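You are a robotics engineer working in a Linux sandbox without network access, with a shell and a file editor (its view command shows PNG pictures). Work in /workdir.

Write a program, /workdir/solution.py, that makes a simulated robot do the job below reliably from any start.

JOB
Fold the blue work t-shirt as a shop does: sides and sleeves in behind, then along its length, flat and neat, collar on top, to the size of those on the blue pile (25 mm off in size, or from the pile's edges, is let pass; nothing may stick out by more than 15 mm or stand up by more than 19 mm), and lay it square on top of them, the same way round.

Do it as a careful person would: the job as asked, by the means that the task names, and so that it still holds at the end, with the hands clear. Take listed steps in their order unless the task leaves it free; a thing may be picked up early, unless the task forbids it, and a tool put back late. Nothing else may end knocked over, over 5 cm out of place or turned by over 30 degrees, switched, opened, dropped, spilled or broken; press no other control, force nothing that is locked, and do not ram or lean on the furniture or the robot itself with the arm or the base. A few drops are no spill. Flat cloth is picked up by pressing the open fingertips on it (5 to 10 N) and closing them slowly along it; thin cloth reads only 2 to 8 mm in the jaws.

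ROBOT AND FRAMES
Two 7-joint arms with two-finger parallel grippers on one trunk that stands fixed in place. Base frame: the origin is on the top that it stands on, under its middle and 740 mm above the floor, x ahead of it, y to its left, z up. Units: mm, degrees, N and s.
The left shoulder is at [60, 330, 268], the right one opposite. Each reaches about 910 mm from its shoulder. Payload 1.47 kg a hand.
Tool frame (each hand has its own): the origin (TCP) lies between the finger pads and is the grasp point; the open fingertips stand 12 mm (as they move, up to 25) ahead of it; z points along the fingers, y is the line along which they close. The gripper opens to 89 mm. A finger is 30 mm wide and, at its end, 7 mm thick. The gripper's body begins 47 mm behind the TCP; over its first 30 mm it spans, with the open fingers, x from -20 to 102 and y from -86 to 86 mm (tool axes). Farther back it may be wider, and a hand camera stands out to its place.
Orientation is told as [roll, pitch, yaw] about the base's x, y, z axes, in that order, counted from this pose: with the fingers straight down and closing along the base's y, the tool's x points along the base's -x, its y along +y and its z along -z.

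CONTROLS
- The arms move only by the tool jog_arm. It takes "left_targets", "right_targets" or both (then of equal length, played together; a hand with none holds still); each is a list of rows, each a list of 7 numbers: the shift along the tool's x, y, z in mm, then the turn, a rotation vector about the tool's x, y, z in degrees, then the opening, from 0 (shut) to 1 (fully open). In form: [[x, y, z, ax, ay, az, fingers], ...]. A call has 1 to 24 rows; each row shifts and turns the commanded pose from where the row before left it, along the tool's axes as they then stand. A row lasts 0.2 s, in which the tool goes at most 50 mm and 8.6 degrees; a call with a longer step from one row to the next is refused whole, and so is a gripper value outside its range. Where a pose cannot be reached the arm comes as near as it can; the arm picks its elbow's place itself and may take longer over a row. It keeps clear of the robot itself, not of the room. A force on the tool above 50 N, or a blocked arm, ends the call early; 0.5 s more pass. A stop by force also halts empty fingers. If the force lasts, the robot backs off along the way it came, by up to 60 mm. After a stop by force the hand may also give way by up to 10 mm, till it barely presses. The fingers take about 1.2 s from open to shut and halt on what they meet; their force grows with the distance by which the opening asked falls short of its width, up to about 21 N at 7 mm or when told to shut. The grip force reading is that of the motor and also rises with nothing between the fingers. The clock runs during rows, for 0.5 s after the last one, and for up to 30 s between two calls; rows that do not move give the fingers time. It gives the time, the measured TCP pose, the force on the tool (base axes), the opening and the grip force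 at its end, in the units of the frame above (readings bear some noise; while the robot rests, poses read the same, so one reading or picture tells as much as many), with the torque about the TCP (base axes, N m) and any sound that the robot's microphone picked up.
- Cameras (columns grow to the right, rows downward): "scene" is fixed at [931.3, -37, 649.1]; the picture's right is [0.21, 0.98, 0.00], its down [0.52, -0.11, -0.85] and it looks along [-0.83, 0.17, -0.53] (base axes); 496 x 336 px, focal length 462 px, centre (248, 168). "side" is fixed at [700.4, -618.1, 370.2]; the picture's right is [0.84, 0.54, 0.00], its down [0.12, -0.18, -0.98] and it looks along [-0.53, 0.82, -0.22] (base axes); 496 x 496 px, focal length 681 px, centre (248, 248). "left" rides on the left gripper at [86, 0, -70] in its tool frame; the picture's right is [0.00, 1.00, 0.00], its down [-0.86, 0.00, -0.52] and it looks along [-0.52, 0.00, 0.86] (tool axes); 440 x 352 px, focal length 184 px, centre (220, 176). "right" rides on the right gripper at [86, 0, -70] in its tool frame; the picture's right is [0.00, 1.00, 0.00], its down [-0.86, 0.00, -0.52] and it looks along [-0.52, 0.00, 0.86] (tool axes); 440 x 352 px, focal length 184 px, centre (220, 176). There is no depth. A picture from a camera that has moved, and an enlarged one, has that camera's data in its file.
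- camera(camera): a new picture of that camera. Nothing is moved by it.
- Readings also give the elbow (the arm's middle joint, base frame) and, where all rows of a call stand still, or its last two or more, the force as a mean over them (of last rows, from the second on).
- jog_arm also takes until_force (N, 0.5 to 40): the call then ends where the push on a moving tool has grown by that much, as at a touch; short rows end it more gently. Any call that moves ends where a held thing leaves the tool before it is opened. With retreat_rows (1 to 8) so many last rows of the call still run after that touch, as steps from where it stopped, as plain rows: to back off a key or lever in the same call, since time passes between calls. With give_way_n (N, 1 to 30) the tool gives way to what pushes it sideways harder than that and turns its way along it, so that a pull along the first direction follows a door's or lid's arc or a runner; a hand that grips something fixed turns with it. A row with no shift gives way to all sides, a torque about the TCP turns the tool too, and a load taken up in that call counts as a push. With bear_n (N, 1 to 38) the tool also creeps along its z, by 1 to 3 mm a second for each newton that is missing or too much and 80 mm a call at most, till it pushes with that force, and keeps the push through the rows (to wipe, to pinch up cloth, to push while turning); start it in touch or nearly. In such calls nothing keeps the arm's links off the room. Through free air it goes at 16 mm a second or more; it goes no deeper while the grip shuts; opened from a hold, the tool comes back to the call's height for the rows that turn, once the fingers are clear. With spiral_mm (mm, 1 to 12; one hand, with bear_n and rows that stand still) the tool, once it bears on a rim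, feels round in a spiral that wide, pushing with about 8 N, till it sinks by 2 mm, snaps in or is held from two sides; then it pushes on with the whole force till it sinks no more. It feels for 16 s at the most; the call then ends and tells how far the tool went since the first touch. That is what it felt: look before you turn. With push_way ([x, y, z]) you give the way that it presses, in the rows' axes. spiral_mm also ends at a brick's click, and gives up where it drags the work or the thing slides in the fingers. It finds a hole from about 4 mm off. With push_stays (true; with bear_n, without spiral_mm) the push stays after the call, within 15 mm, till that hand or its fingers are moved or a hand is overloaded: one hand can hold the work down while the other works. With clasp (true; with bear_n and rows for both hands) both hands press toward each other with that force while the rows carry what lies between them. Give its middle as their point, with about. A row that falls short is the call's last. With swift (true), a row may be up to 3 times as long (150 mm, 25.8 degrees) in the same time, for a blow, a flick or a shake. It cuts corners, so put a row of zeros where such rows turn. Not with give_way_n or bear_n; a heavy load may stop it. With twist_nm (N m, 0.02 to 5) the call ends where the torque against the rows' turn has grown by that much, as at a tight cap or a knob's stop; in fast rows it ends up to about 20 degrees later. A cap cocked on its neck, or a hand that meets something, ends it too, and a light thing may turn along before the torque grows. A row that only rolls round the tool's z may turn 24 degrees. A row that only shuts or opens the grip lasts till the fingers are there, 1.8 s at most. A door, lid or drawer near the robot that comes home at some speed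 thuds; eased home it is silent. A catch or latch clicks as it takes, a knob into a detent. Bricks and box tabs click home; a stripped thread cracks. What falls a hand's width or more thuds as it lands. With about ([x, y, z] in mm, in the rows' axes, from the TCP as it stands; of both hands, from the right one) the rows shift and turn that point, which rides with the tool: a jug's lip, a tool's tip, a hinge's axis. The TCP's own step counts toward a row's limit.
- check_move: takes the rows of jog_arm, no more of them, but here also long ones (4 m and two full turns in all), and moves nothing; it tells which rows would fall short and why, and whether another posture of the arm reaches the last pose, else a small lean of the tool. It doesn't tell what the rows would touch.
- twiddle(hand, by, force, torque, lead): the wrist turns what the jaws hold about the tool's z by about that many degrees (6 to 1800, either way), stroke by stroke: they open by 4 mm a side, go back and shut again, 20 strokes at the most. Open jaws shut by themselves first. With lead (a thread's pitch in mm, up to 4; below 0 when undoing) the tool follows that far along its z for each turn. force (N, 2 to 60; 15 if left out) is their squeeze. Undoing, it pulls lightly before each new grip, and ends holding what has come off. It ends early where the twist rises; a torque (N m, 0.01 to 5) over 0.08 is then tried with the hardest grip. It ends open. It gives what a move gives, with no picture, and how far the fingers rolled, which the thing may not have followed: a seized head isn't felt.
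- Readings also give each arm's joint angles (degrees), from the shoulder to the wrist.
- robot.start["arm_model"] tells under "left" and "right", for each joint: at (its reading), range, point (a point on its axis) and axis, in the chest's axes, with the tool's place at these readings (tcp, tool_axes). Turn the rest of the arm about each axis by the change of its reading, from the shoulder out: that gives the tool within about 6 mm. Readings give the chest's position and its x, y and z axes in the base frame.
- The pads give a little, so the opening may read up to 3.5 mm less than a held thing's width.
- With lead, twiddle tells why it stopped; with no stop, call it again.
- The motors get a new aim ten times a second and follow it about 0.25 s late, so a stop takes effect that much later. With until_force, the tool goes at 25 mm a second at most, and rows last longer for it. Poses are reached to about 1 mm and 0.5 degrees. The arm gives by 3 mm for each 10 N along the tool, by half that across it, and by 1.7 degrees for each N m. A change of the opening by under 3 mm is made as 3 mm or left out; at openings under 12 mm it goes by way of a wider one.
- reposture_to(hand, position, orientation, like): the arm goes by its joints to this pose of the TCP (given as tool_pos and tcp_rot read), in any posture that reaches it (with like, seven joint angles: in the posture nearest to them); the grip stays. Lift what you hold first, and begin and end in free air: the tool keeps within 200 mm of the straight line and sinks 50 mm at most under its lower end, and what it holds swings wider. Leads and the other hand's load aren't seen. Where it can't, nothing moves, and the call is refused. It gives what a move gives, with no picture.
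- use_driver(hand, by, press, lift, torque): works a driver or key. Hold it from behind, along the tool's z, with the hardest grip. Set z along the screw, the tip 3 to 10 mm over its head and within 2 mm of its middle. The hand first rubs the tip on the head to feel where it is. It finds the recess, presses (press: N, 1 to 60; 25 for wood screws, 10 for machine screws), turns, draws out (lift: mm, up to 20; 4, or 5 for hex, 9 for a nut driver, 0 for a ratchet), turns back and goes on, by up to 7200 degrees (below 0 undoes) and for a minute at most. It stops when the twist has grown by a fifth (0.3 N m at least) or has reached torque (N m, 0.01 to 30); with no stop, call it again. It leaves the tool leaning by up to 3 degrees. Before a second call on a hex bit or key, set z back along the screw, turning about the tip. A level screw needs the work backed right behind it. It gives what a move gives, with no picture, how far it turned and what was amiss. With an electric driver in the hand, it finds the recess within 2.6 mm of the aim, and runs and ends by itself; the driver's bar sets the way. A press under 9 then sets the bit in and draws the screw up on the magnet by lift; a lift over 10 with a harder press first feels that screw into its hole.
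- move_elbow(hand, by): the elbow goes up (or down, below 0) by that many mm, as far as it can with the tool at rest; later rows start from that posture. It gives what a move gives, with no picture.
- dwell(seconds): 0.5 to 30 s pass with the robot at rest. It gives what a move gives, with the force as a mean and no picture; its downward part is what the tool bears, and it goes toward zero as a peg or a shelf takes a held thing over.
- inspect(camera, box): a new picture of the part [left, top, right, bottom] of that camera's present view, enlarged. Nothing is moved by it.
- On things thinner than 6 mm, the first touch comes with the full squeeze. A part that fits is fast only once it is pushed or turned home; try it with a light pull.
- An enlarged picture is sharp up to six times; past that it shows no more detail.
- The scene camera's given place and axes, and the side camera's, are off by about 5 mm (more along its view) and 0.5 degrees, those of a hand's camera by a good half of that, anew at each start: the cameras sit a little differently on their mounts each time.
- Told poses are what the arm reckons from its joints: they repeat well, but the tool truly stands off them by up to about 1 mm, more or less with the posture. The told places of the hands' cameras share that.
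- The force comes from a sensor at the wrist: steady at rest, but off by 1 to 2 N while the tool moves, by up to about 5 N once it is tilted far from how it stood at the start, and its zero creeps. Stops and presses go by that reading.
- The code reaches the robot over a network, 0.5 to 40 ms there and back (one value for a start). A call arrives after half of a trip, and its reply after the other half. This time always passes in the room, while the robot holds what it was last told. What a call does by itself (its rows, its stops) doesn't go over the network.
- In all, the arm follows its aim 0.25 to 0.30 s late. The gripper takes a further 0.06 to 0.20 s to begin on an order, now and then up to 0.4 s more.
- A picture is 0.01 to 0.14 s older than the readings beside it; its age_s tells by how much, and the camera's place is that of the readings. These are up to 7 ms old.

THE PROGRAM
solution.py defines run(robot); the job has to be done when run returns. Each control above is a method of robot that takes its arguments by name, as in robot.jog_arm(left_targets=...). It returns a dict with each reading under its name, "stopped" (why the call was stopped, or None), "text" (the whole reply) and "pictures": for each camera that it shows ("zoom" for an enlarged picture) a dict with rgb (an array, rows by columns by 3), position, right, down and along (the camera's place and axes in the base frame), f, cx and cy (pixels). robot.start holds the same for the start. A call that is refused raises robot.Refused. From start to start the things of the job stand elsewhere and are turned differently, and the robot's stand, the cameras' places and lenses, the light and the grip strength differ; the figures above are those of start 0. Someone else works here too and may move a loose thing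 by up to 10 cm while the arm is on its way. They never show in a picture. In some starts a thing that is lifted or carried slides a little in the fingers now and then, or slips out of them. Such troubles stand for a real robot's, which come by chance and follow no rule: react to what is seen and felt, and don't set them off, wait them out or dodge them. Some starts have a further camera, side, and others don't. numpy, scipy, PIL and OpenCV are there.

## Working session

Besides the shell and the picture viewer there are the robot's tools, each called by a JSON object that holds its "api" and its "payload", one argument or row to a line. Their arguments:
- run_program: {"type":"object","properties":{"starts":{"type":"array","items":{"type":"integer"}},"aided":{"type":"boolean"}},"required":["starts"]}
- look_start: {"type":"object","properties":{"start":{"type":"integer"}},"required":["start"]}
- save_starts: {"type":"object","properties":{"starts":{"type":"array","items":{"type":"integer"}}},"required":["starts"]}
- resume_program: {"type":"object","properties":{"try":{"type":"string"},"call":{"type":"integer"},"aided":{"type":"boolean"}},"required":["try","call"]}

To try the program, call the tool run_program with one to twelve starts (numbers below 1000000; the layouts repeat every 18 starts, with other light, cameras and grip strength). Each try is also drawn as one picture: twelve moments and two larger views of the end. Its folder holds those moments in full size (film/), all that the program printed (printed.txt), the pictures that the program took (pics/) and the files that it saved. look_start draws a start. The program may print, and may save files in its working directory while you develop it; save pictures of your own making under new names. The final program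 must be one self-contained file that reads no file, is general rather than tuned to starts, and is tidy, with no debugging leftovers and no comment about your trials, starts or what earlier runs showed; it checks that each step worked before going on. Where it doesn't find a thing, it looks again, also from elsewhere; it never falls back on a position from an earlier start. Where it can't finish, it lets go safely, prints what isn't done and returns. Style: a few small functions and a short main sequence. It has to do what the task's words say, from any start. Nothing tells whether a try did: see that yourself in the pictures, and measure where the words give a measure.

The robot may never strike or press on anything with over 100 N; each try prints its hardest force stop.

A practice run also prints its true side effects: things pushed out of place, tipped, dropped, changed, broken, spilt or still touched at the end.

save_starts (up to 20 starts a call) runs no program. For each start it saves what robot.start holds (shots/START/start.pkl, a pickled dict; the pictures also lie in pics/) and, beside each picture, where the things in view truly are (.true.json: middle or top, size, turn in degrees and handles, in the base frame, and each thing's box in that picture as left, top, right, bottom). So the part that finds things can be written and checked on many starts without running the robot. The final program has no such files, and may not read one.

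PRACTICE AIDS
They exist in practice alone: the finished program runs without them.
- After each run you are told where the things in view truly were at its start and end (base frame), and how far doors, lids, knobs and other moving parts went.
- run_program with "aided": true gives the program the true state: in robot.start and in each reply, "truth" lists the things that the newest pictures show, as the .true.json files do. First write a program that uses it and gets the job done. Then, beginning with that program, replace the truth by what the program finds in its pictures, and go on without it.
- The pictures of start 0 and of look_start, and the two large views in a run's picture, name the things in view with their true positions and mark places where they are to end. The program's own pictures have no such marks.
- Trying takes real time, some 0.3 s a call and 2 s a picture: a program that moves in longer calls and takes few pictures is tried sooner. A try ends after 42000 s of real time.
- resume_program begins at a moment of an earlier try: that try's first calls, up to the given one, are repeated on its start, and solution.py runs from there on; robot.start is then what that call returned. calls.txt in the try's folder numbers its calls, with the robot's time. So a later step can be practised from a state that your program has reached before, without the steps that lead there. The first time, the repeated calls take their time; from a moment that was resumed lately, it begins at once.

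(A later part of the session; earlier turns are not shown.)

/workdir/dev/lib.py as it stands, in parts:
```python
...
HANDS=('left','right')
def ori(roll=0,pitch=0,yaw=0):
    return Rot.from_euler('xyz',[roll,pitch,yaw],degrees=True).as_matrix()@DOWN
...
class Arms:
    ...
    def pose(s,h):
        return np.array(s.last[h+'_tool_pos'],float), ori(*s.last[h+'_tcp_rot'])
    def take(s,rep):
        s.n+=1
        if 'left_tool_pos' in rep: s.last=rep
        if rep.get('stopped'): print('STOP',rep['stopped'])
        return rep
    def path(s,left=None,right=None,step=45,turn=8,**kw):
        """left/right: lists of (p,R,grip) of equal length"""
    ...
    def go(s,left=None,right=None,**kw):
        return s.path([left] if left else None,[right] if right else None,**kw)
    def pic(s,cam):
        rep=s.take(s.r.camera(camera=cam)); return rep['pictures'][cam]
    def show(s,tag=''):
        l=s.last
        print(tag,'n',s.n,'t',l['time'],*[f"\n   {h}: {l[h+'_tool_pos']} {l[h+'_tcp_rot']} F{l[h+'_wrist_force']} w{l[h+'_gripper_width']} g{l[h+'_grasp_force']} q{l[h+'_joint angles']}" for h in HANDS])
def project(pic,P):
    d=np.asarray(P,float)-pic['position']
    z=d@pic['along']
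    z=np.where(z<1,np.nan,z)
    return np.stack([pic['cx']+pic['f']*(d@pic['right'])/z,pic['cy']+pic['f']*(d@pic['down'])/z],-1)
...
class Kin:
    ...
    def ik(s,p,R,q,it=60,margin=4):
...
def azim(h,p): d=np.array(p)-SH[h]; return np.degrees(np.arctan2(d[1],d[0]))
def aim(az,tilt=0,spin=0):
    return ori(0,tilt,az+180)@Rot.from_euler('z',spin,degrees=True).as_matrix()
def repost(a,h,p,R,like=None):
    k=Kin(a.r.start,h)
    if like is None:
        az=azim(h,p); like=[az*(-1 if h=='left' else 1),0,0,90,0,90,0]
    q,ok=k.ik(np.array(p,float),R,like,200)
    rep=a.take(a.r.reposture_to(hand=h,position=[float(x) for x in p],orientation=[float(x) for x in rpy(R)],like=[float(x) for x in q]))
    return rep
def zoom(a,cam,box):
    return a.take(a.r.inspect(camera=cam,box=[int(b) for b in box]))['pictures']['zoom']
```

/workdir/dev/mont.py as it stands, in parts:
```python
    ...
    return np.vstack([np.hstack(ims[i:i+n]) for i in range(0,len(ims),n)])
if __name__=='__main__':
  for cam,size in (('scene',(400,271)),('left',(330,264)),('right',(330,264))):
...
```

View /workdir/dev/o.png

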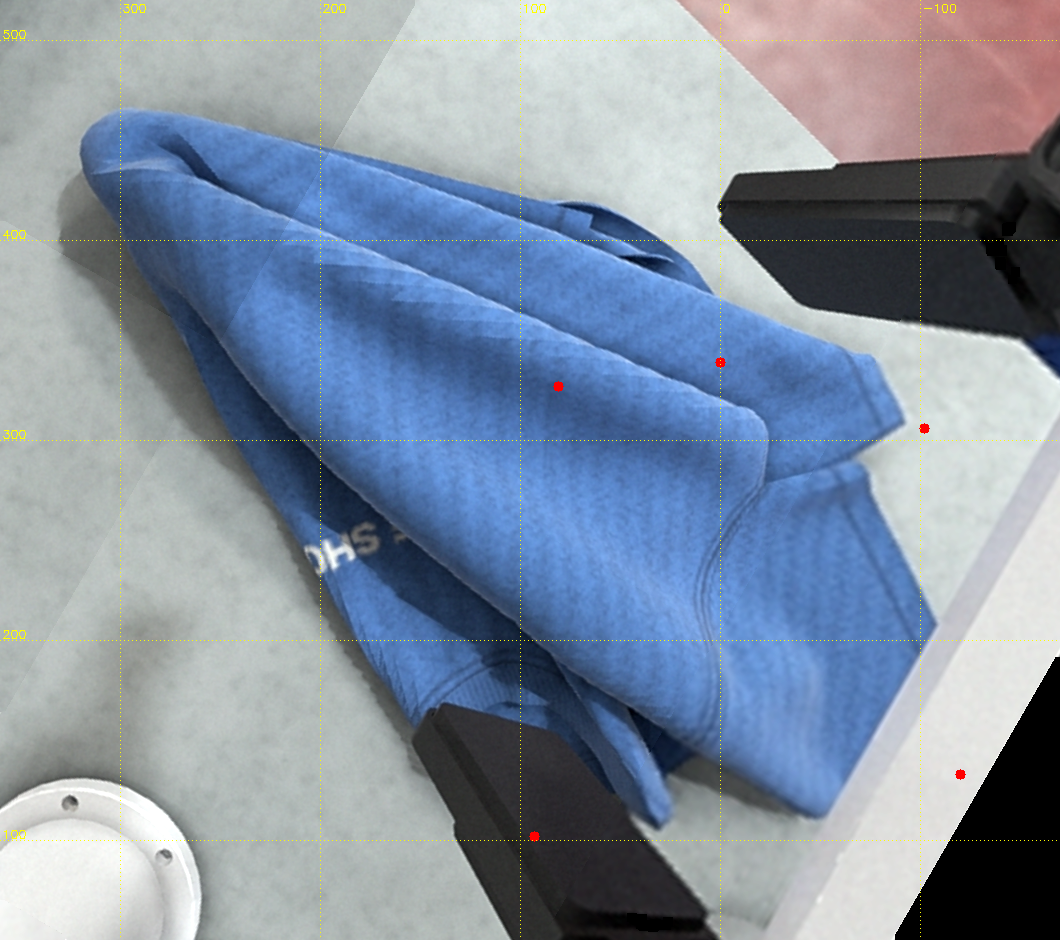

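View /workdir/dev/o2.png

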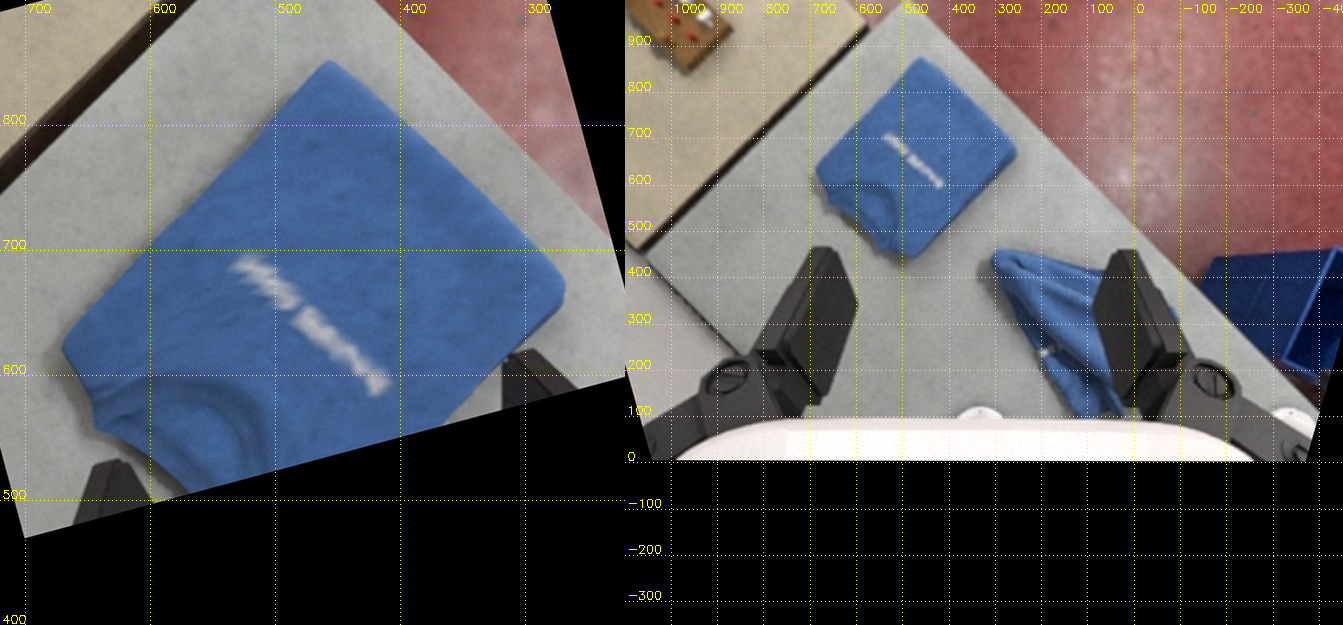

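```bash
cd /workdir; cat >> dev/lib.py <<'E'
def truth(a):
    for t in a.last.get('truth',[]) or []:
        if 'work' in t['name']: return t
def rows(a,h,rs,**kw):
    rep=a.take(a.r.jog_arm(**{h+'_targets':[[float(x) for x in r] for r in rs]},**kw)); a.grip[h]=rs[-1][6]; return rep
def pinch(a,h,xy,R,op=0.5,z=45,f=7,verbose=False):
    a.go(**{h:([xy[0],xy[1],110],R,op)})
    a.go(**{h:([xy[0],xy[1],z],R,op)})
    rows(a,h,[[0,0,0,0,0,0,op]]*6,bear_n=f)
    if verbose: a.show('pressed'); print(a.last['text'][-600:])
    rows(a,h,[[0,0,0,0,0,0,g] for g in np.linspace(op,0,11)[1:]]+[[0,0,0,0,0,0,0]]*2,bear_n=f)
    if verbose: a.show('closed'); print(a.last['text'][-600:])
def lookat(pos,target,up=(0,0,1)):
    """tool pose whose camera is at pos and looks at target, with picture-up = up"""
    al=np.array(target,float)-pos; al/=np.linalg.norm(al)
    r=np.cross(al,up); r/=np.linalg.norm(r); d=np.cross(al,r)
    C=np.array([[0,1,0],[-0.857,0,-0.516],[-0.516,0,0.857]]).T
    R=np.array([r,d,al]).T@C.T
    R=Rot.from_matrix(R).as_matrix()
    return np.array(pos)-R@[86,0,-70],R
E
cat > dev/e1.py <<'E'
def run(robot):
    import time; t=time.time()
    a=Arms(robot); pics=[]
    repost(a,'left',[450,560,350],aim(30,31))
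    repost(a,'right',[300,0,250],aim(60,0))
    pinch(a,'right',[160,-15],aim(70,0,0),z=60,verbose=True); print(time.time()-t)
    pics.append(a.pic('right'))
    a.go(right=([200,-15,200],aim(70,10),0)); a.show(); pics.append(a.pic('right')); pics.append(a.pic('scene'))
    a.go(right=([330,0,500],aim(50,50),0)); a.show(); pics.append(a.pic('scene'))
    a.go(right=([380,0,850],aim(45,90),0)); a.show(); pics.append(a.pic('scene')); print(truth(a),time.time()-t)
    a.take(robot.dwell(seconds=2)); a.show()
    p,R=lookat(np.array([650,600,520.]),[380,0,480]); 
    repost(a,'left',p,R); a.show()
    pics.append(a.pic('left')); pics.append(zoom(a,'left',[60,20,380,276])); print(truth(a),time.time()-t)
    pics.append(a.pic('side'))
    pickle.dump(pics,open('e1.pkl','wb'))
E
cat dev/lib.py dev/e1.py > solution.py
cat > dev/v.py <<'E'
import sys,glob; sys.path.insert(0,'/workdir/dev')
from lib import *
def last(): return sorted(glob.glob('/workdir/runs/*'),key=lambda s:int(s.split('/')[-1].split('_')[0]))[-1]
def sheet(ims,n=3,w=520,out='/workdir/dev/o.png',gain=1.25):
    h=int(w*0.8); T=[]
    for i,im in enumerate(ims):
        s=min(w/im.shape[1],h/im.shape[0]); t=np.zeros((h,w,3),np.uint8)
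        r=cv2.resize(im,(int(im.shape[1]*s),int(im.shape[0]*s)),interpolation=cv2.INTER_AREA if s<1 else cv2.INTER_CUBIC); t[:r.shape[0],:r.shape[1]]=np.clip(r*float(gain),0,255)
        cv2.putText(t,str(i),(4,20),0,0.7,(255,255,0),2); T.append(t)
    while len(T)%n: T.append(np.zeros_like(T[0]))
    Image.fromarray(np.vstack([np.hstack(T[i:i+n]) for i in range(0,len(T),n)])).save(out)
if __name__=='__main__':
    p=pickle.load(open(last()+'/e1.pkl','rb'))
    n=int(sys.argv[1]) if len(sys.argv)>1 else 3; w=int(sys.argv[2]) if len(sys.argv)>2 else 440
    sheet([q['rgb'] if isinstance(q,dict) else q for q in p],n,w)
E
```

```text
(no output)
```

{"api": "run_program", "payload": {
  "starts": [2],
  "aided": true
}}

```text
start 2: the program crashed; ended at 26 s after 16 calls; force stops 0; side effects: crew tee is still touched; picture: runs/004_start2/film.png
truly, at the start (base frame, mm): blue work t-shirt middle [302.0, 102.0, 17.0], its own corners (two of the hem, then the upper outer ends) [[306.0, -102.0, 2.0], [327.0, 81.0, 6.0], [339.0, 0.0, 1.0], [133.0, -120.0, 3.0]], the middle of its top edge [102.0, 93.0, 6.0], 29% lying open; folded blue t-shirt middle [636.0, 474.0, 29.0], turned 47.0 degrees; folded blue t-shirt middle [628.0, 473.0, 9.0], turned 45.0 degrees
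truly, at the end (base frame, mm): blue work t-shirt middle [411.0, 36.0, 570.0], its own corners (two of the hem, then the upper outer ends) [[379.0, -66.0, 378.0], [514.0, 51.0, 207.0], [394.0, 6.0, 338.0], [382.0, 5.0, 744.0]], the middle of its top edge [379.0, 0.0, 678.0], 9% lying open; folded blue t-shirt middle [636.0, 474.0, 29.0], turned 47.0 degrees; folded blue t-shirt middle [628.0, 473.0, 9.0], turned 45.0 degrees
s allow a turn about the tool's z of: [170.0, -170.0]
chest position: [-0.1, -0.0, 268.1]
chest axes: [[1.0, 0.0, 0.0], [0.0, 1.0, 0.0], [0.0, 0.0, 1.0]]
118.394357919693
 n 8 t 18.6 
   left: [449.7, 559.8, 350.0] [0.0, 31.1, -150.1] F[0.0, -0.6, -0.9] w88.7 g0.0 q[-31.1, -27.7, 0.4, 135.3, 0.8, 41.4, -1.3] 
   right: [198.9, -15.7, 196.4] [0.0, 9.6, -109.7] F[-0.4, 0.2, -0.8] w6.5 g27.6 q[58.4, -30.4, 7.1, 153.0, 6.1, 47.8, -9.1]
 n 11 t 20.8 
   left: [449.7, 559.9, 350.1] [-0.1, 31.1, -150.1] F[-0.1, -0.4, -0.9] w88.7 g0.1 q[-31.1, -27.7, 0.4, 135.3, 0.8, 41.3, -1.3] 
   right: [329.4, -0.6, 500.1] [-0.2, 50.2, -130.1] F[-1.9, -1.5, -2.4] w6.1 g27.9 q[47.3, -41.6, 2.5, 131.5, 2.9, 39.9, -1.5]
 n 13 t 23.0 
   left: [449.7, 559.9, 350.1] [-0.1, 31.1, -150.1] F[-0.2, 0.0, -0.9] w88.7 g0.1 q[-31.1, -27.7, 0.4, 135.3, 0.8, 41.3, -1.2] 
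   right: [378.7, 0.8, 850.7] [101.3, 89.7, -33.9] F[-2.9, -2.8, -2.0] w6.1 g28.1 q[42.5, -22.7, 2.5, 87.5, -0.3, 25.1, 0.9]
{'name': 'blue work t-shirt', 'centre': [412.0, 36.0, 570.0], 'corners': [[452.0, 129.0, 318.0], [296.0, 108.0, 386.0], [394.0, -73.0, 377.0], [526.0, 38.0, 215.0]], 'top_z': 881.0, 'own_corners': [[382.0, -68.0, 378.0], [515.0, 42.0, 208.0], [393.0, 10.0, 338.0], [381.0, 6.0, 744.0]], 'lies_open': 0.09, 'neck': [378.0, 1.0, 678.0]} 213.58692407608032
 n 15 t 25.5 
   left: [449.7, 559.9, 350.0] [0.0, 31.1, -150.1] F[-0.2, 0.0, -1.1] w88.7 g0.2 q[-31.1, -27.7, 0.4, 135.3, 0.8, 41.4, -1.3] 
   right: [378.3, 0.7, 850.4] [102.0, 89.7, -33.3] F[-2.9, -3.0, -1.7] w6.1 g27.7 q[42.5, -22.8, 2.5, 87.7, -0.3, 25.0, 0.9]
Traceback (most recent call last):
  File "solution.py", line 145, in run
    repost(a,'left',p,R); a.show()
    ~~~~~~^^^^^^^^^^^^^^
  File "solution.py", line 109, in repost
    rep=a.take(a.r.reposture_to(hand=h,position=[float(x) for x in p],orientation=[float(x) for x in rpy(R)],like=[float(x) for x in q]))
               ~~~~~~~~~~~~~~~~^^^^^^^^^^^^^^^^^^^^^^^^^^^^^^^^^^^^^^^^^^^^^^^^^^^^^^^^^^^^^^^^^^^^^^^^^^^^^^^^^^^^^^^^^^^^^^^^^^^^^^^^^
Refused: it found no way there; nothing moved
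```

```bash
cd /workdir; python3 dev/v.py 4 400; cat $(ls -d runs/* | tail -1)/printed.txt | cut -c1-400
```

```text
pressed n 5 t 10.8 
   left: [449.7, 559.9, 350.0] [0.0, 31.1, -150.1] F[0.0, -0.4, -0.9] w88.7 g0.0 q[-31.1, -27.7, 0.4, 135.3, 0.8, 41.4, -1.3] 
   right: [159.9, -15.0, 41.2] [-0.5, 0.0, -110.1] F[-0.5, 0.6, -0.5] w44.8 g0.1 q[60.4, -3.2, 12.2, 157.5, 2.6, 25.7, 0.3]
0.0
left_joint angles: [-31.1, -27.7, 0.4, 135.3, 0.8, 41.4, -1.3]
left_elbow: [-16.9, 283.1, 551.9]
right_tool_pos: [159.9, -15.0, 41.2]
right_tcp_rot: [-0.5, 0.0, -110.1]
right_wrist_force: [-0.5, 0.6, -0.5]
right_mean force: [-0.27, 0.47, -0.45]
right_wrist_torque: [-0.08, -0.08, 0.01]
right_gripper_width: 44.8
right_grasp_force: 0.1
right_joint angles: [60.4, -3.2, 12.2, 157.5, 2.6, 25.7, 0.3]
right_elbow: [68.1, -293.9, 563.0]
right joints allow a turn about the tool's z of: [170.0, -170.0]
chest position: [-0.1, -0.0, 268.1]
chest axes: [[1.0, 0.0, 0.0], [0.0, 1.0, 0.0], [0.0, 0.0, 1.0]]
closed n 6 t 17.2 
   left: [449.7, 559.9, 350.0] [0.0, 31.1, -150.1] F[-0.5, -0.4, -1.0] w88.7 g0.1 q[-31.1, -27.7, 0.4, 135.3, 0.8, 41.4, -1.3] 
   right: [160.9, -13.7, 30.5] [-0.4, 0.2, -110.5] F[0.7, -0.1, 6.3] w6.5 g28.0 q[59.9, -0.6, 12.4, 157.5, 1.4, 22.9, 1.4]
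ce: 0.1
left_joint angles: [-31.1, -27.7, 0.4, 135.3, 0.8, 41.4, -1.3]
left_elbow: [-16.9, 283.1, 551.9]
right_tool_pos: [160.9, -13.7, 30.5]
right_tcp_rot: [-0.4, 0.2, -110.5]
right_wrist_force: [0.7, -0.1, 6.3]
right_mean force: [0.4, -0.16, 7.04]
right_wrist_torque: [-0.03, -0.08, 0.0]
right_gripper_width: 6.5
right_grasp_force: 28.0
right_joint angles: [59.9, -0.6, 12.4, 157.5, 1.4, 22.9, 1.4]
right_elbow: [73.9, -283.0, 562.0]
right joints allow a turn about the tool's z of: [170.0, -170.0]
chest position: [-0.1, -0.0, 268.1]
chest axes: [[1.0, 0.0, 0.0], [0.0, 1.0, 0.0], [0.0, 0.0, 1.0]]
118.394357919693
 n 8 t 18.6 
   left: [449.7, 559.8, 350.0] [0.0, 31.1, -150.1] F[0.0, -0.6, -0.9] w88.7 g0.0 q[-31.1, -27.7, 0.4, 135.3, 0.8, 41.4, -1.3] 
   right: [198.9, -15.7, 196.4] [0.0, 9.6, -109.7] F[-0.4, 0.2, -0.8] w6.5 g27.6 q[58.4, -30.4, 7.1, 153.0, 6.1, 47.8, -9.1]
 n 11 t 20.8 
   left: [449.7, 559.9, 350.1] [-0.1, 31.1, -150.1] F[-0.1, -0.4, -0.9] w88.7 g0.1 q[-31.1, -27.7, 0.4, 135.3, 0.8, 41.3, -1.3] 
   right: [329.4, -0.6, 500.1] [-0.2, 50.2, -130.1] F[-1.9, -1.5, -2.4] w6.1 g27.9 q[47.3, -41.6, 2.5, 131.5, 2.9, 39.9, -1.5]
 n 13 t 23.0 
   left: [449.7, 559.9, 350.1] [-0.1, 31.1, -150.1] F[-0.2, 0.0, -0.9] w88.7 g0.1 q[-31.1, -27.7, 0.4, 135.3, 0.8, 41.3, -1.2] 
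   right: [378.7, 0.8, 850.7] [101.3, 89.7, -33.9] F[-2.9, -2.8, -2.0] w6.1 g28.1 q[42.5, -22.7, 2.5, 87.5, -0.3, 25.1, 0.9]
{'name': 'blue work t-shirt', 'centre': [412.0, 36.0, 570.0], 'corners': [[452.0, 129.0, 318.0], [296.0, 108.0, 386.0], [394.0, -73.0, 377.0], [526.0, 38.0, 215.0]], 'top_z': 881.0, 'own_corners': [[382.0, -68.0, 378.0], [515.0, 42.0, 208.0], [393.0, 10.0, 338.0], [381.0, 6.0, 744.0]], 'lies_open': 0.09, 'neck': [378.0, 1.0, 678.0]} 213.58692407608032
 n 15 t 25.5 
   left: [449.7, 559.9, 350.0] [0.0, 31.1, -150.1] F[-0.2, 0.0, -1.1] w88.7 g0.2 q[-31.1, -27.7, 0.4, 135.3, 0.8, 41.4, -1.3] 
   right: [378.3, 0.7, 850.4] [102.0, 89.7, -33.3] F[-2.9, -3.0, -1.7] w6.1 g27.7 q[42.5, -22.8, 2.5, 87.7, -0.3, 25.0, 0.9]
Traceback (most recent call last):
  File "solution.py", line 145, in run
    repost(a,'left',p,R); a.show()
    ~~~~~~^^^^^^^^^^^^^^
  File "solution.py", line 109, in repost
    rep=a.take(a.r.reposture_to(hand=h,position=[float(x) for x in p],orientation=[float(x) for x in rpy(R)],like=[float(x) for x in q]))
               ~~~~~~~~~~~~~~~~^^^^^^^^^^^^^^^^^^^^^^^^^^^^^^^^^^^^^^^^^^^^^^^^^^^^^^^^^^^^^^^^^^^^^^^^^^^^^^^^^^^^^^^^^^^^^^^^^^^^^^^^^
Refused: it found no way there; nothing moved
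Traceback (most recent call last):
  File "/workdir/dev/v.py", line 13, in <module>
    p=pickle.load(open(last()+'/e1.pkl','rb'))
                  ~~~~^^^^^^^^^^^^^^^^^^^^^^^
FileNotFoundError: [Errno 2] No such file or directory: '/workdir/runs/004_start2/e1.pkl'
```

View /workdir/dev/o.png

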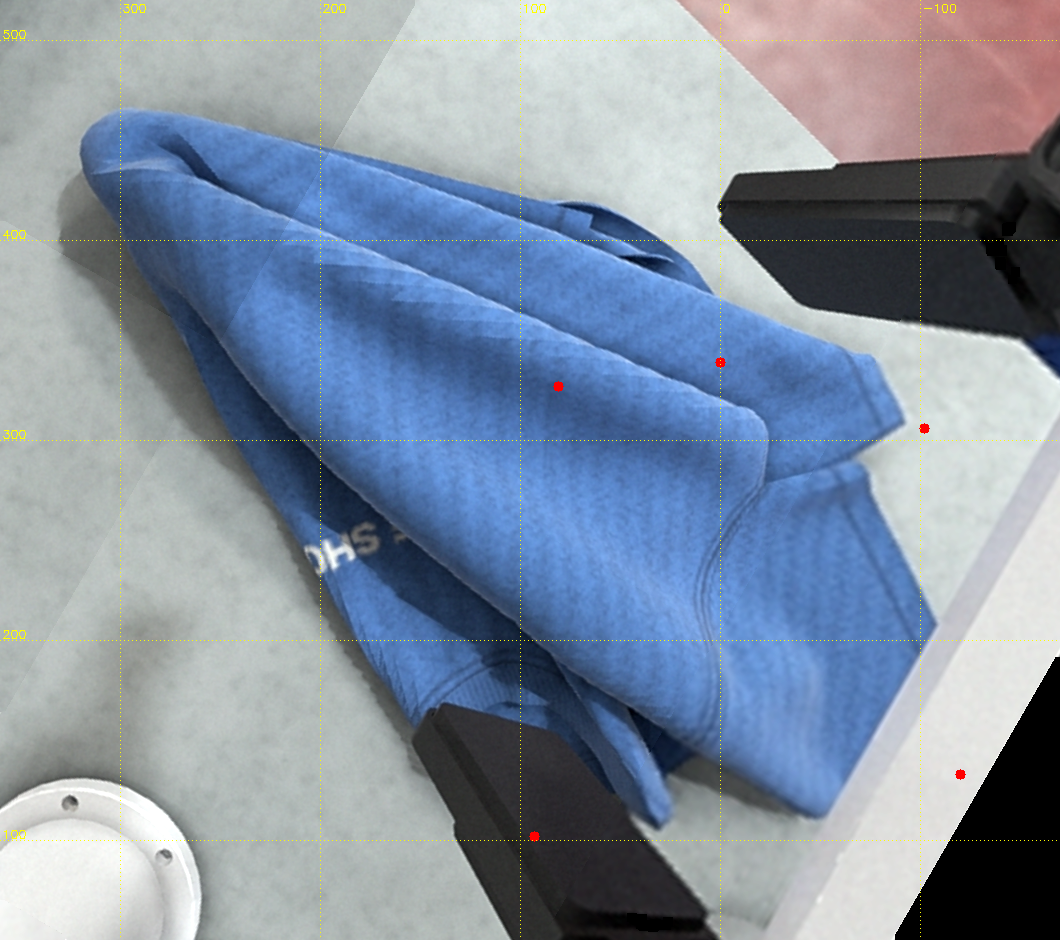

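```bash
cd /workdir; which gcc g++ cc clang tcc rustc go; python3 -c "import numba" ; pip list 2>/dev/null | head -40; cat > dev/v.py <<'E'
import sys,glob,json,os; sys.path.insert(0,'/workdir/dev')
from lib import *
def runs(): return sorted(glob.glob('/workdir/runs/*'),key=lambda s:int(s.split('/')[-1].split('_')[0]))
def last(): return runs()[-1]
def rd(n): return [r for r in runs() if int(r.split('/')[-1].split('_')[0])==int(n)][0]
def load(f):
    d={k:(np.array(v) if isinstance(v,list) else v) for k,v in json.load(open(f[:-4]+'.json')).items()}
    d['rgb']=np.array(Image.open(f).convert('RGB')); d['name']=os.path.basename(f)[:-4]; return d
def pics(run,first=1):
    return [load(f) for f in sorted(glob.glob(run+'/pics/*.png')) if int(os.path.basename(f)[:3])>=first]
def sheet(ims,n=3,w=520,out='/workdir/dev/o.png',gain=1.25,names=None,asp=0.8):
    h=int(w*asp); T=[]
    for i,im in enumerate(ims):
        s=min(w/im.shape[1],h/im.shape[0]); t=np.zeros((h,w,3),np.uint8)
        r=cv2.resize(im,(int(im.shape[1]*s),int(im.shape[0]*s)),interpolation=cv2.INTER_AREA if s<1 else cv2.INTER_CUBIC); t[:r.shape[0],:r.shape[1]]=np.clip(r*float(gain),0,255)
        cv2.putText(t,names[i] if names else str(i),(4,16),0,0.5,(255,255,0),1); T.append(t)
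    while len(T)%n: T.append(np.zeros_like(T[0]))
    Image.fromarray(np.vstack([np.hstack(T[i:i+n]) for i in range(0,len(T),n)])).save(out)
if __name__=='__main__':
    n=int(sys.argv[1]) if len(sys.argv)>1 else 3; w=int(sys.argv[2]) if len(sys.argv)>2 else 440
    p=pics(rd(sys.argv[3]) if len(sys.argv)>3 else last())
    sheet([q['rgb'] for q in p],n,w,names=[q['name'] for q in p])
E
python3 dev/v.py 3 400
```

```text
which: no gcc in (/usr/local/sbin:/usr/local/bin:/usr/sbin:/usr/bin:/sbin:/bin)
which: no g++ in (/usr/local/sbin:/usr/local/bin:/usr/sbin:/usr/bin:/sbin:/bin)
which: no cc in (/usr/local/sbin:/usr/local/bin:/usr/sbin:/usr/bin:/sbin:/bin)
which: no clang in (/usr/local/sbin:/usr/local/bin:/usr/sbin:/usr/bin:/sbin:/bin)
which: no tcc in (/usr/local/sbin:/usr/local/bin:/usr/sbin:/usr/bin:/sbin:/bin)
which: no rustc in (/usr/local/sbin:/usr/local/bin:/usr/sbin:/usr/bin:/sbin:/bin)
which: no go in (/usr/local/sbin:/usr/local/bin:/usr/sbin:/usr/bin:/sbin:/bin)
Traceback (most recent call last):
  File "<string>", line 1, in <module>
    import numba
ModuleNotFoundError: No module named 'numba'
```

View /workdir/dev/o.png

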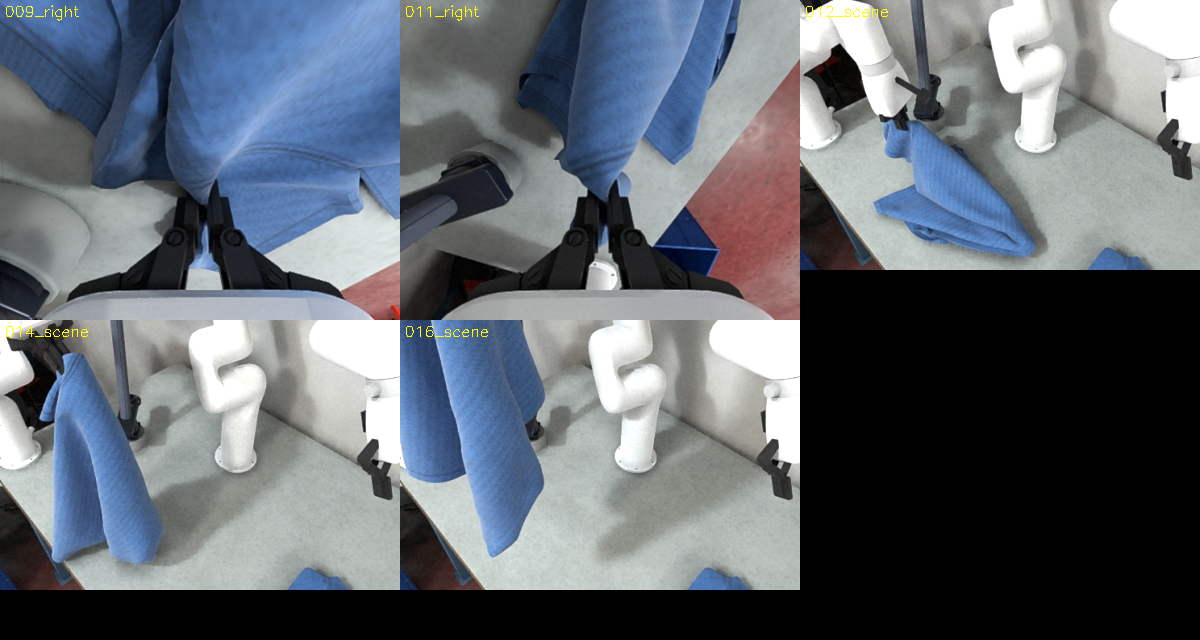

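```bash
cd /workdir; cat >> dev/lib.py <<'E'
S2=2**-0.5
def W(u,v,z=0): return np.array([(u-v)*S2,(u+v)*S2,z])
def UV(p): p=np.asarray(p,float); return np.stack([(p[...,0]+p[...,1])*S2,(p[...,1]-p[...,0])*S2],-1)
def hold(az,lean_az=0,lean=0):
    """fingers down, tool x toward azimuth az; then fingers leaned toward lean_az"""
    t=np.radians(lean_az)
    return Rot.from_rotvec(np.array([np.sin(t),-np.cos(t),0])*lean,degrees=True).as_matrix()@ori(0,0,az+180)
def heapmap(t):
    ref=np.array([[306,-102],[327,81],[339,0],[133,-120],[102,93],[444,310]],float)
    cur=np.array([c[:2] for c in t['own_corners']]+[t['neck'][:2],t['corners'][0][:2]])
    A=ref-ref.mean(0); B=cur-cur.mean(0)
    th=np.arctan2((A[:,0]*B[:,1]-A[:,1]*B[:,0]).sum(),(A*B).sum())
    M=np.array([[np.cos(th),-np.sin(th)],[np.sin(th),np.cos(th)]])
    return (lambda p:M@(np.array(p,float)-ref.mean(0))+cur.mean(0)),np.degrees(th)
def pinch(a,h,xy,R,op=0.42,z=33,f=7,above=100):
    a.path(**{h:[([xy[0],xy[1],above],R,op),([xy[0],xy[1],z],R,op)]})
    rows(a,h,[[0,0,0,0,0,0,op]]+[[0,0,0,0,0,0,g] for g in np.linspace(op,0,7)[1:]],bear_n=f)
    print('pinch',h,a.last['time'],a.last[h+'_tool_pos'],a.last[h+'_gripper_width'],a.last[h+'_wrist_force'])
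def tr(a,tag=''):
    t=truth(a)
    if t: print(tag,'T uv',[[*np.round(UV(c)).astype(int).tolist(),int(c[2])] for c in t['own_corners']+[t['neck']]],'top',t['top_z'],'open',t['lies_open'])
def brief(a,tag=''):
    l=a.last
    print(tag,'t',l['time'],*[f"| {h[0]} {np.round(UV(l[h+'_tool_pos'])).astype(int).tolist()} z{l[h+'_tool_pos'][2]:.0f} F{l[h+'_wrist_force']} w{l[h+'_gripper_width']}" for h in HANDS],*[k for k in l if 'reach' in k])
def ortho_uv(pic,z=0,u=(-200,1000),v=(-450,450),res=2):
    U,V=np.meshgrid(np.arange(u[0],u[1],res),np.arange(v[1],v[0],-res))
    uv=np.nan_to_num(project(pic,np.stack([(U-V)*S2,(U+V)*S2,np.full(U.shape,z)],-1)),nan=-99).astype(np.float32)-0.5
    return cv2.remap(pic['rgb'],uv[...,0],uv[...,1],cv2.INTER_CUBIC)
def grid_uv(im,u=(-200,1000),v=(-450,450),res=2,step=100):
    im=im.copy()
    for t in range(int(np.ceil(v[0]/step))*step,v[1],step):
        r=int((v[1]-t)/res); im[r:r+1,::4]=(255,255,0); cv2.putText(im,str(t),(2,r-2),0,0.4,(255,255,0),1)
    for t in range(int(np.ceil(u[0]/step))*step,u[1],step):
        c=int((t-u[0])/res); im[::4,c:c+1]=(255,255,0); cv2.putText(im,str(t),(c+2,12),0,0.4,(255,255,0),1)
    return im
E
python3 - <<'E'
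import sys; sys.path.insert(0,'/workdir/dev')
from v import *
import pickle
# table front edge per start, and pole
ims=[]
for i in (0,1,5,9,13,16):
    s=pickle.load(open(f'/workdir/shots/{i}/start.pkl','rb'))
    o=ortho_uv(s['pictures']['scene'],0,(-300,1100),(-450,450),2.5); 
    for c in ('right','left'):
        p=dict(s['pictures'][c]); p['rgb']=p['rgb'].copy(); p['rgb'][205:]=0
        t=ortho_uv(p,0,(-300,1100),(-450,450),2.5); m=cv2.erode((t.sum(2)>0).astype(np.uint8),np.ones((3,3)))>0; o[m]=t[m]
    ims.append(grid_uv(o,(-300,1100),(-450,450),2.5))
sheet(ims,3,560,asp=0.645)
s=pickle.load(open('/workdir/shots/2/start.pkl','rb'))
for h,u in (('right',60),('left',560)):
    k=Kin(s,h)
    for v,z,lean in ((-200,400,30),(-250,550,45),(-300,650,60),(-350,650,70),(-400,550,60),(-420,400,45),(-420,300,30),(-200,100,0),(50,40,0),(100,40,0)):
        p=W(u,v,z); az=azim(h,p)
        q,ok=k.ik(p,hold(45,-45,lean),[az*(-1 if h=='left' else 1),0,0,90,0,90,0],200); print(h,v,z,lean,ok,np.round(q))
E
```

```text
right -200 400 30 True [ 67. -29.  13. 118. -20. 107.  29.]
right -250 550 45 True [ 60. -21.  20.  92. -39. 128.  13.]
right -300 650 60 True [ 52. -18.  27.  83. -61. 131.  -6.]
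right -350 650 70 True [ 42. -29.  25.  99. -64. 117. -10.]
right -400 550 60 True [ 31. -40.  20. 117. -48.  99.  -8.]
right -420 400 45 True [ 26. -48.  15. 138. -33.  83.  -5.]
right -420 300 30 True [ 23. -47.  11. 149. -23.  72.  -8.]
right -200 100 0 True [ 160.  113. -110.  159.   79.  118.  -43.]
right 50 40 0 True [ 99.  10.  -1. 141.   0.  29.  52.]
right 100 40 0 True [100.  16.   1. 133.  -0.  32.  57.]
left -200 400 30 True [  4. -16.  -3. 115.  22.  61.  38.]
left -250 550 45 True [  6. -11.  -4.  93.  32.  66.  41.]
left -300 650 60 True [ 9. -5. -5. 79. 41. 61. 42.]
left -350 650 70 True [12. -2. -4. 83. 51. 47. 35.]
left -400 550 60 True [16.  5. -4. 85. 43. 43. 38.]
left -420 400 45 True [19. 11. -4. 92. 34. 40. 41.]
left -420 300 30 True [20. 20. -4. 90. 21. 46. 50.]
left -200 100 0 True [  9.  13.   0. 124.  -0.  43.  54.]
left 50 40 0 True [ 80.  77. -93. 153.  81.  80. -27.]
left 100 40 0 True [-128.   95.   94.  156.  -88.   97.   73.]
```

View /workdir/dev/o.png

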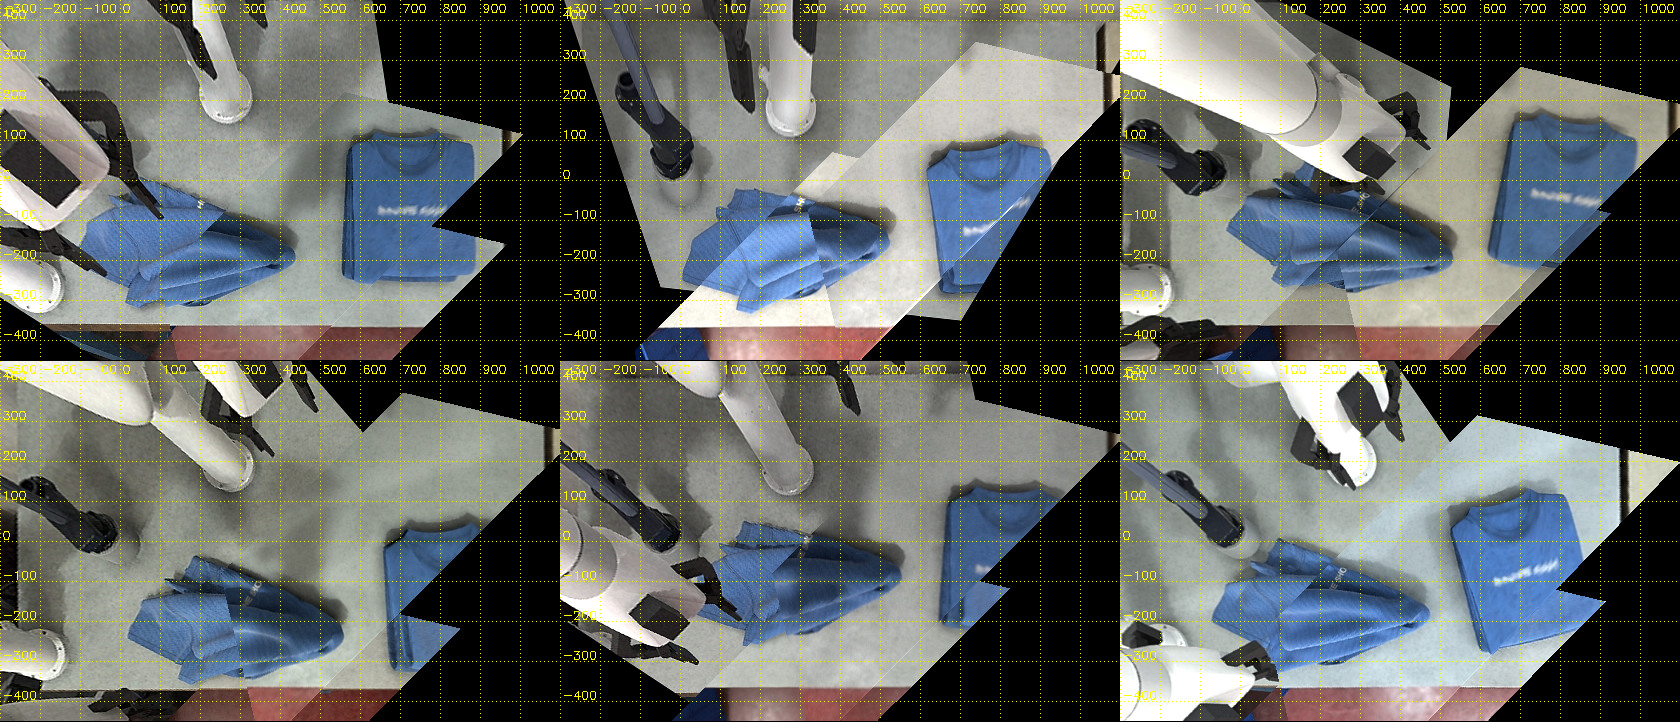

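```bash
cd /workdir; cat > dev/e1.py <<'E'
def run(robot):
    import time; t0=time.time()
    a=Arms(robot); t=truth(a) or [x for x in robot.start['truth'] if 'work' in x['name']][0]
    M,th=heapmap(t); cx=int(t['centre'][0])
    sh,span={302:([160,-5],470),365:([148,-105],440),322:([225,-85],380),328:([160,-5],470)}[cx]
    print('variant',cx,sh,span)
    repost(a,'left',[450,300,250],hold(-20))
    repost(a,'right',[*M(sh),200],hold(30+th))
    pinch(a,'right',M(sh),hold(20+th))
    a.pic('right')
    hem=M([303,-72])
    a.go(right=(W(0,-130,200),hold(45),0),left=(W(330,-280,200),hold(-70+th),0.42))
    a.pic('scene'); tr(a)
    t=truth(a); c=np.array(t['own_corners'][0][:2]); hem=hem+c-M([306,-102])
    pinch(a,'left',hem,hold(-70+th),op=0.35)
    a.pic('left')
    a.go(left=(W(250,-280,200),hold(-30),0),right=(W(0,-200,300),hold(45,-45,20),0)); brief(a)
    a.go(left=(W(40+span-60,-300,600),hold(45,-45,55),0),right=(W(40,-300,600),hold(45,-45,55),0)); brief(a)
    a.pic('scene'); tr(a)
    a.go(left=(W(40+span+40,-300,600),hold(45,-45,55),0),until_force=3.5); brief(a)
    a.pic('scene'); a.pic('left'); tr(a)
    ul=UV(a.pose('left')[0])[0]-8
    way=[(-400,600,55),(-420,300,30),(-380,120,10),(-200,60,0),(-20,45,0)]
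    if cx==328: way=[(-370,600,55),(-20,80,0),(-20,45,0)]
    for v,z,l in way:
        a.go(left=(W(ul,v,z),hold(45,-45,l),0),right=(W(40,v,z),hold(45,-45,l),0)); brief(a)
        a.pic('scene'); tr(a)
    a.go(left=(None,None,0.5),right=(None,None,0.5))
    a.go(left=(W(ul,-60,200),None,0.5),right=(W(40,-60,200),None,0.5))
    a.go(left=(W(380,-130,450),aim(-35,31),1),right=(W(0,-380,300),aim(20,20),1)); brief(a)
    a.pic('left'); a.pic('scene'); tr(a); print(time.time()-t0)
E
cat dev/lib.py dev/e1.py > solution.py
```

```text
(no output)
```

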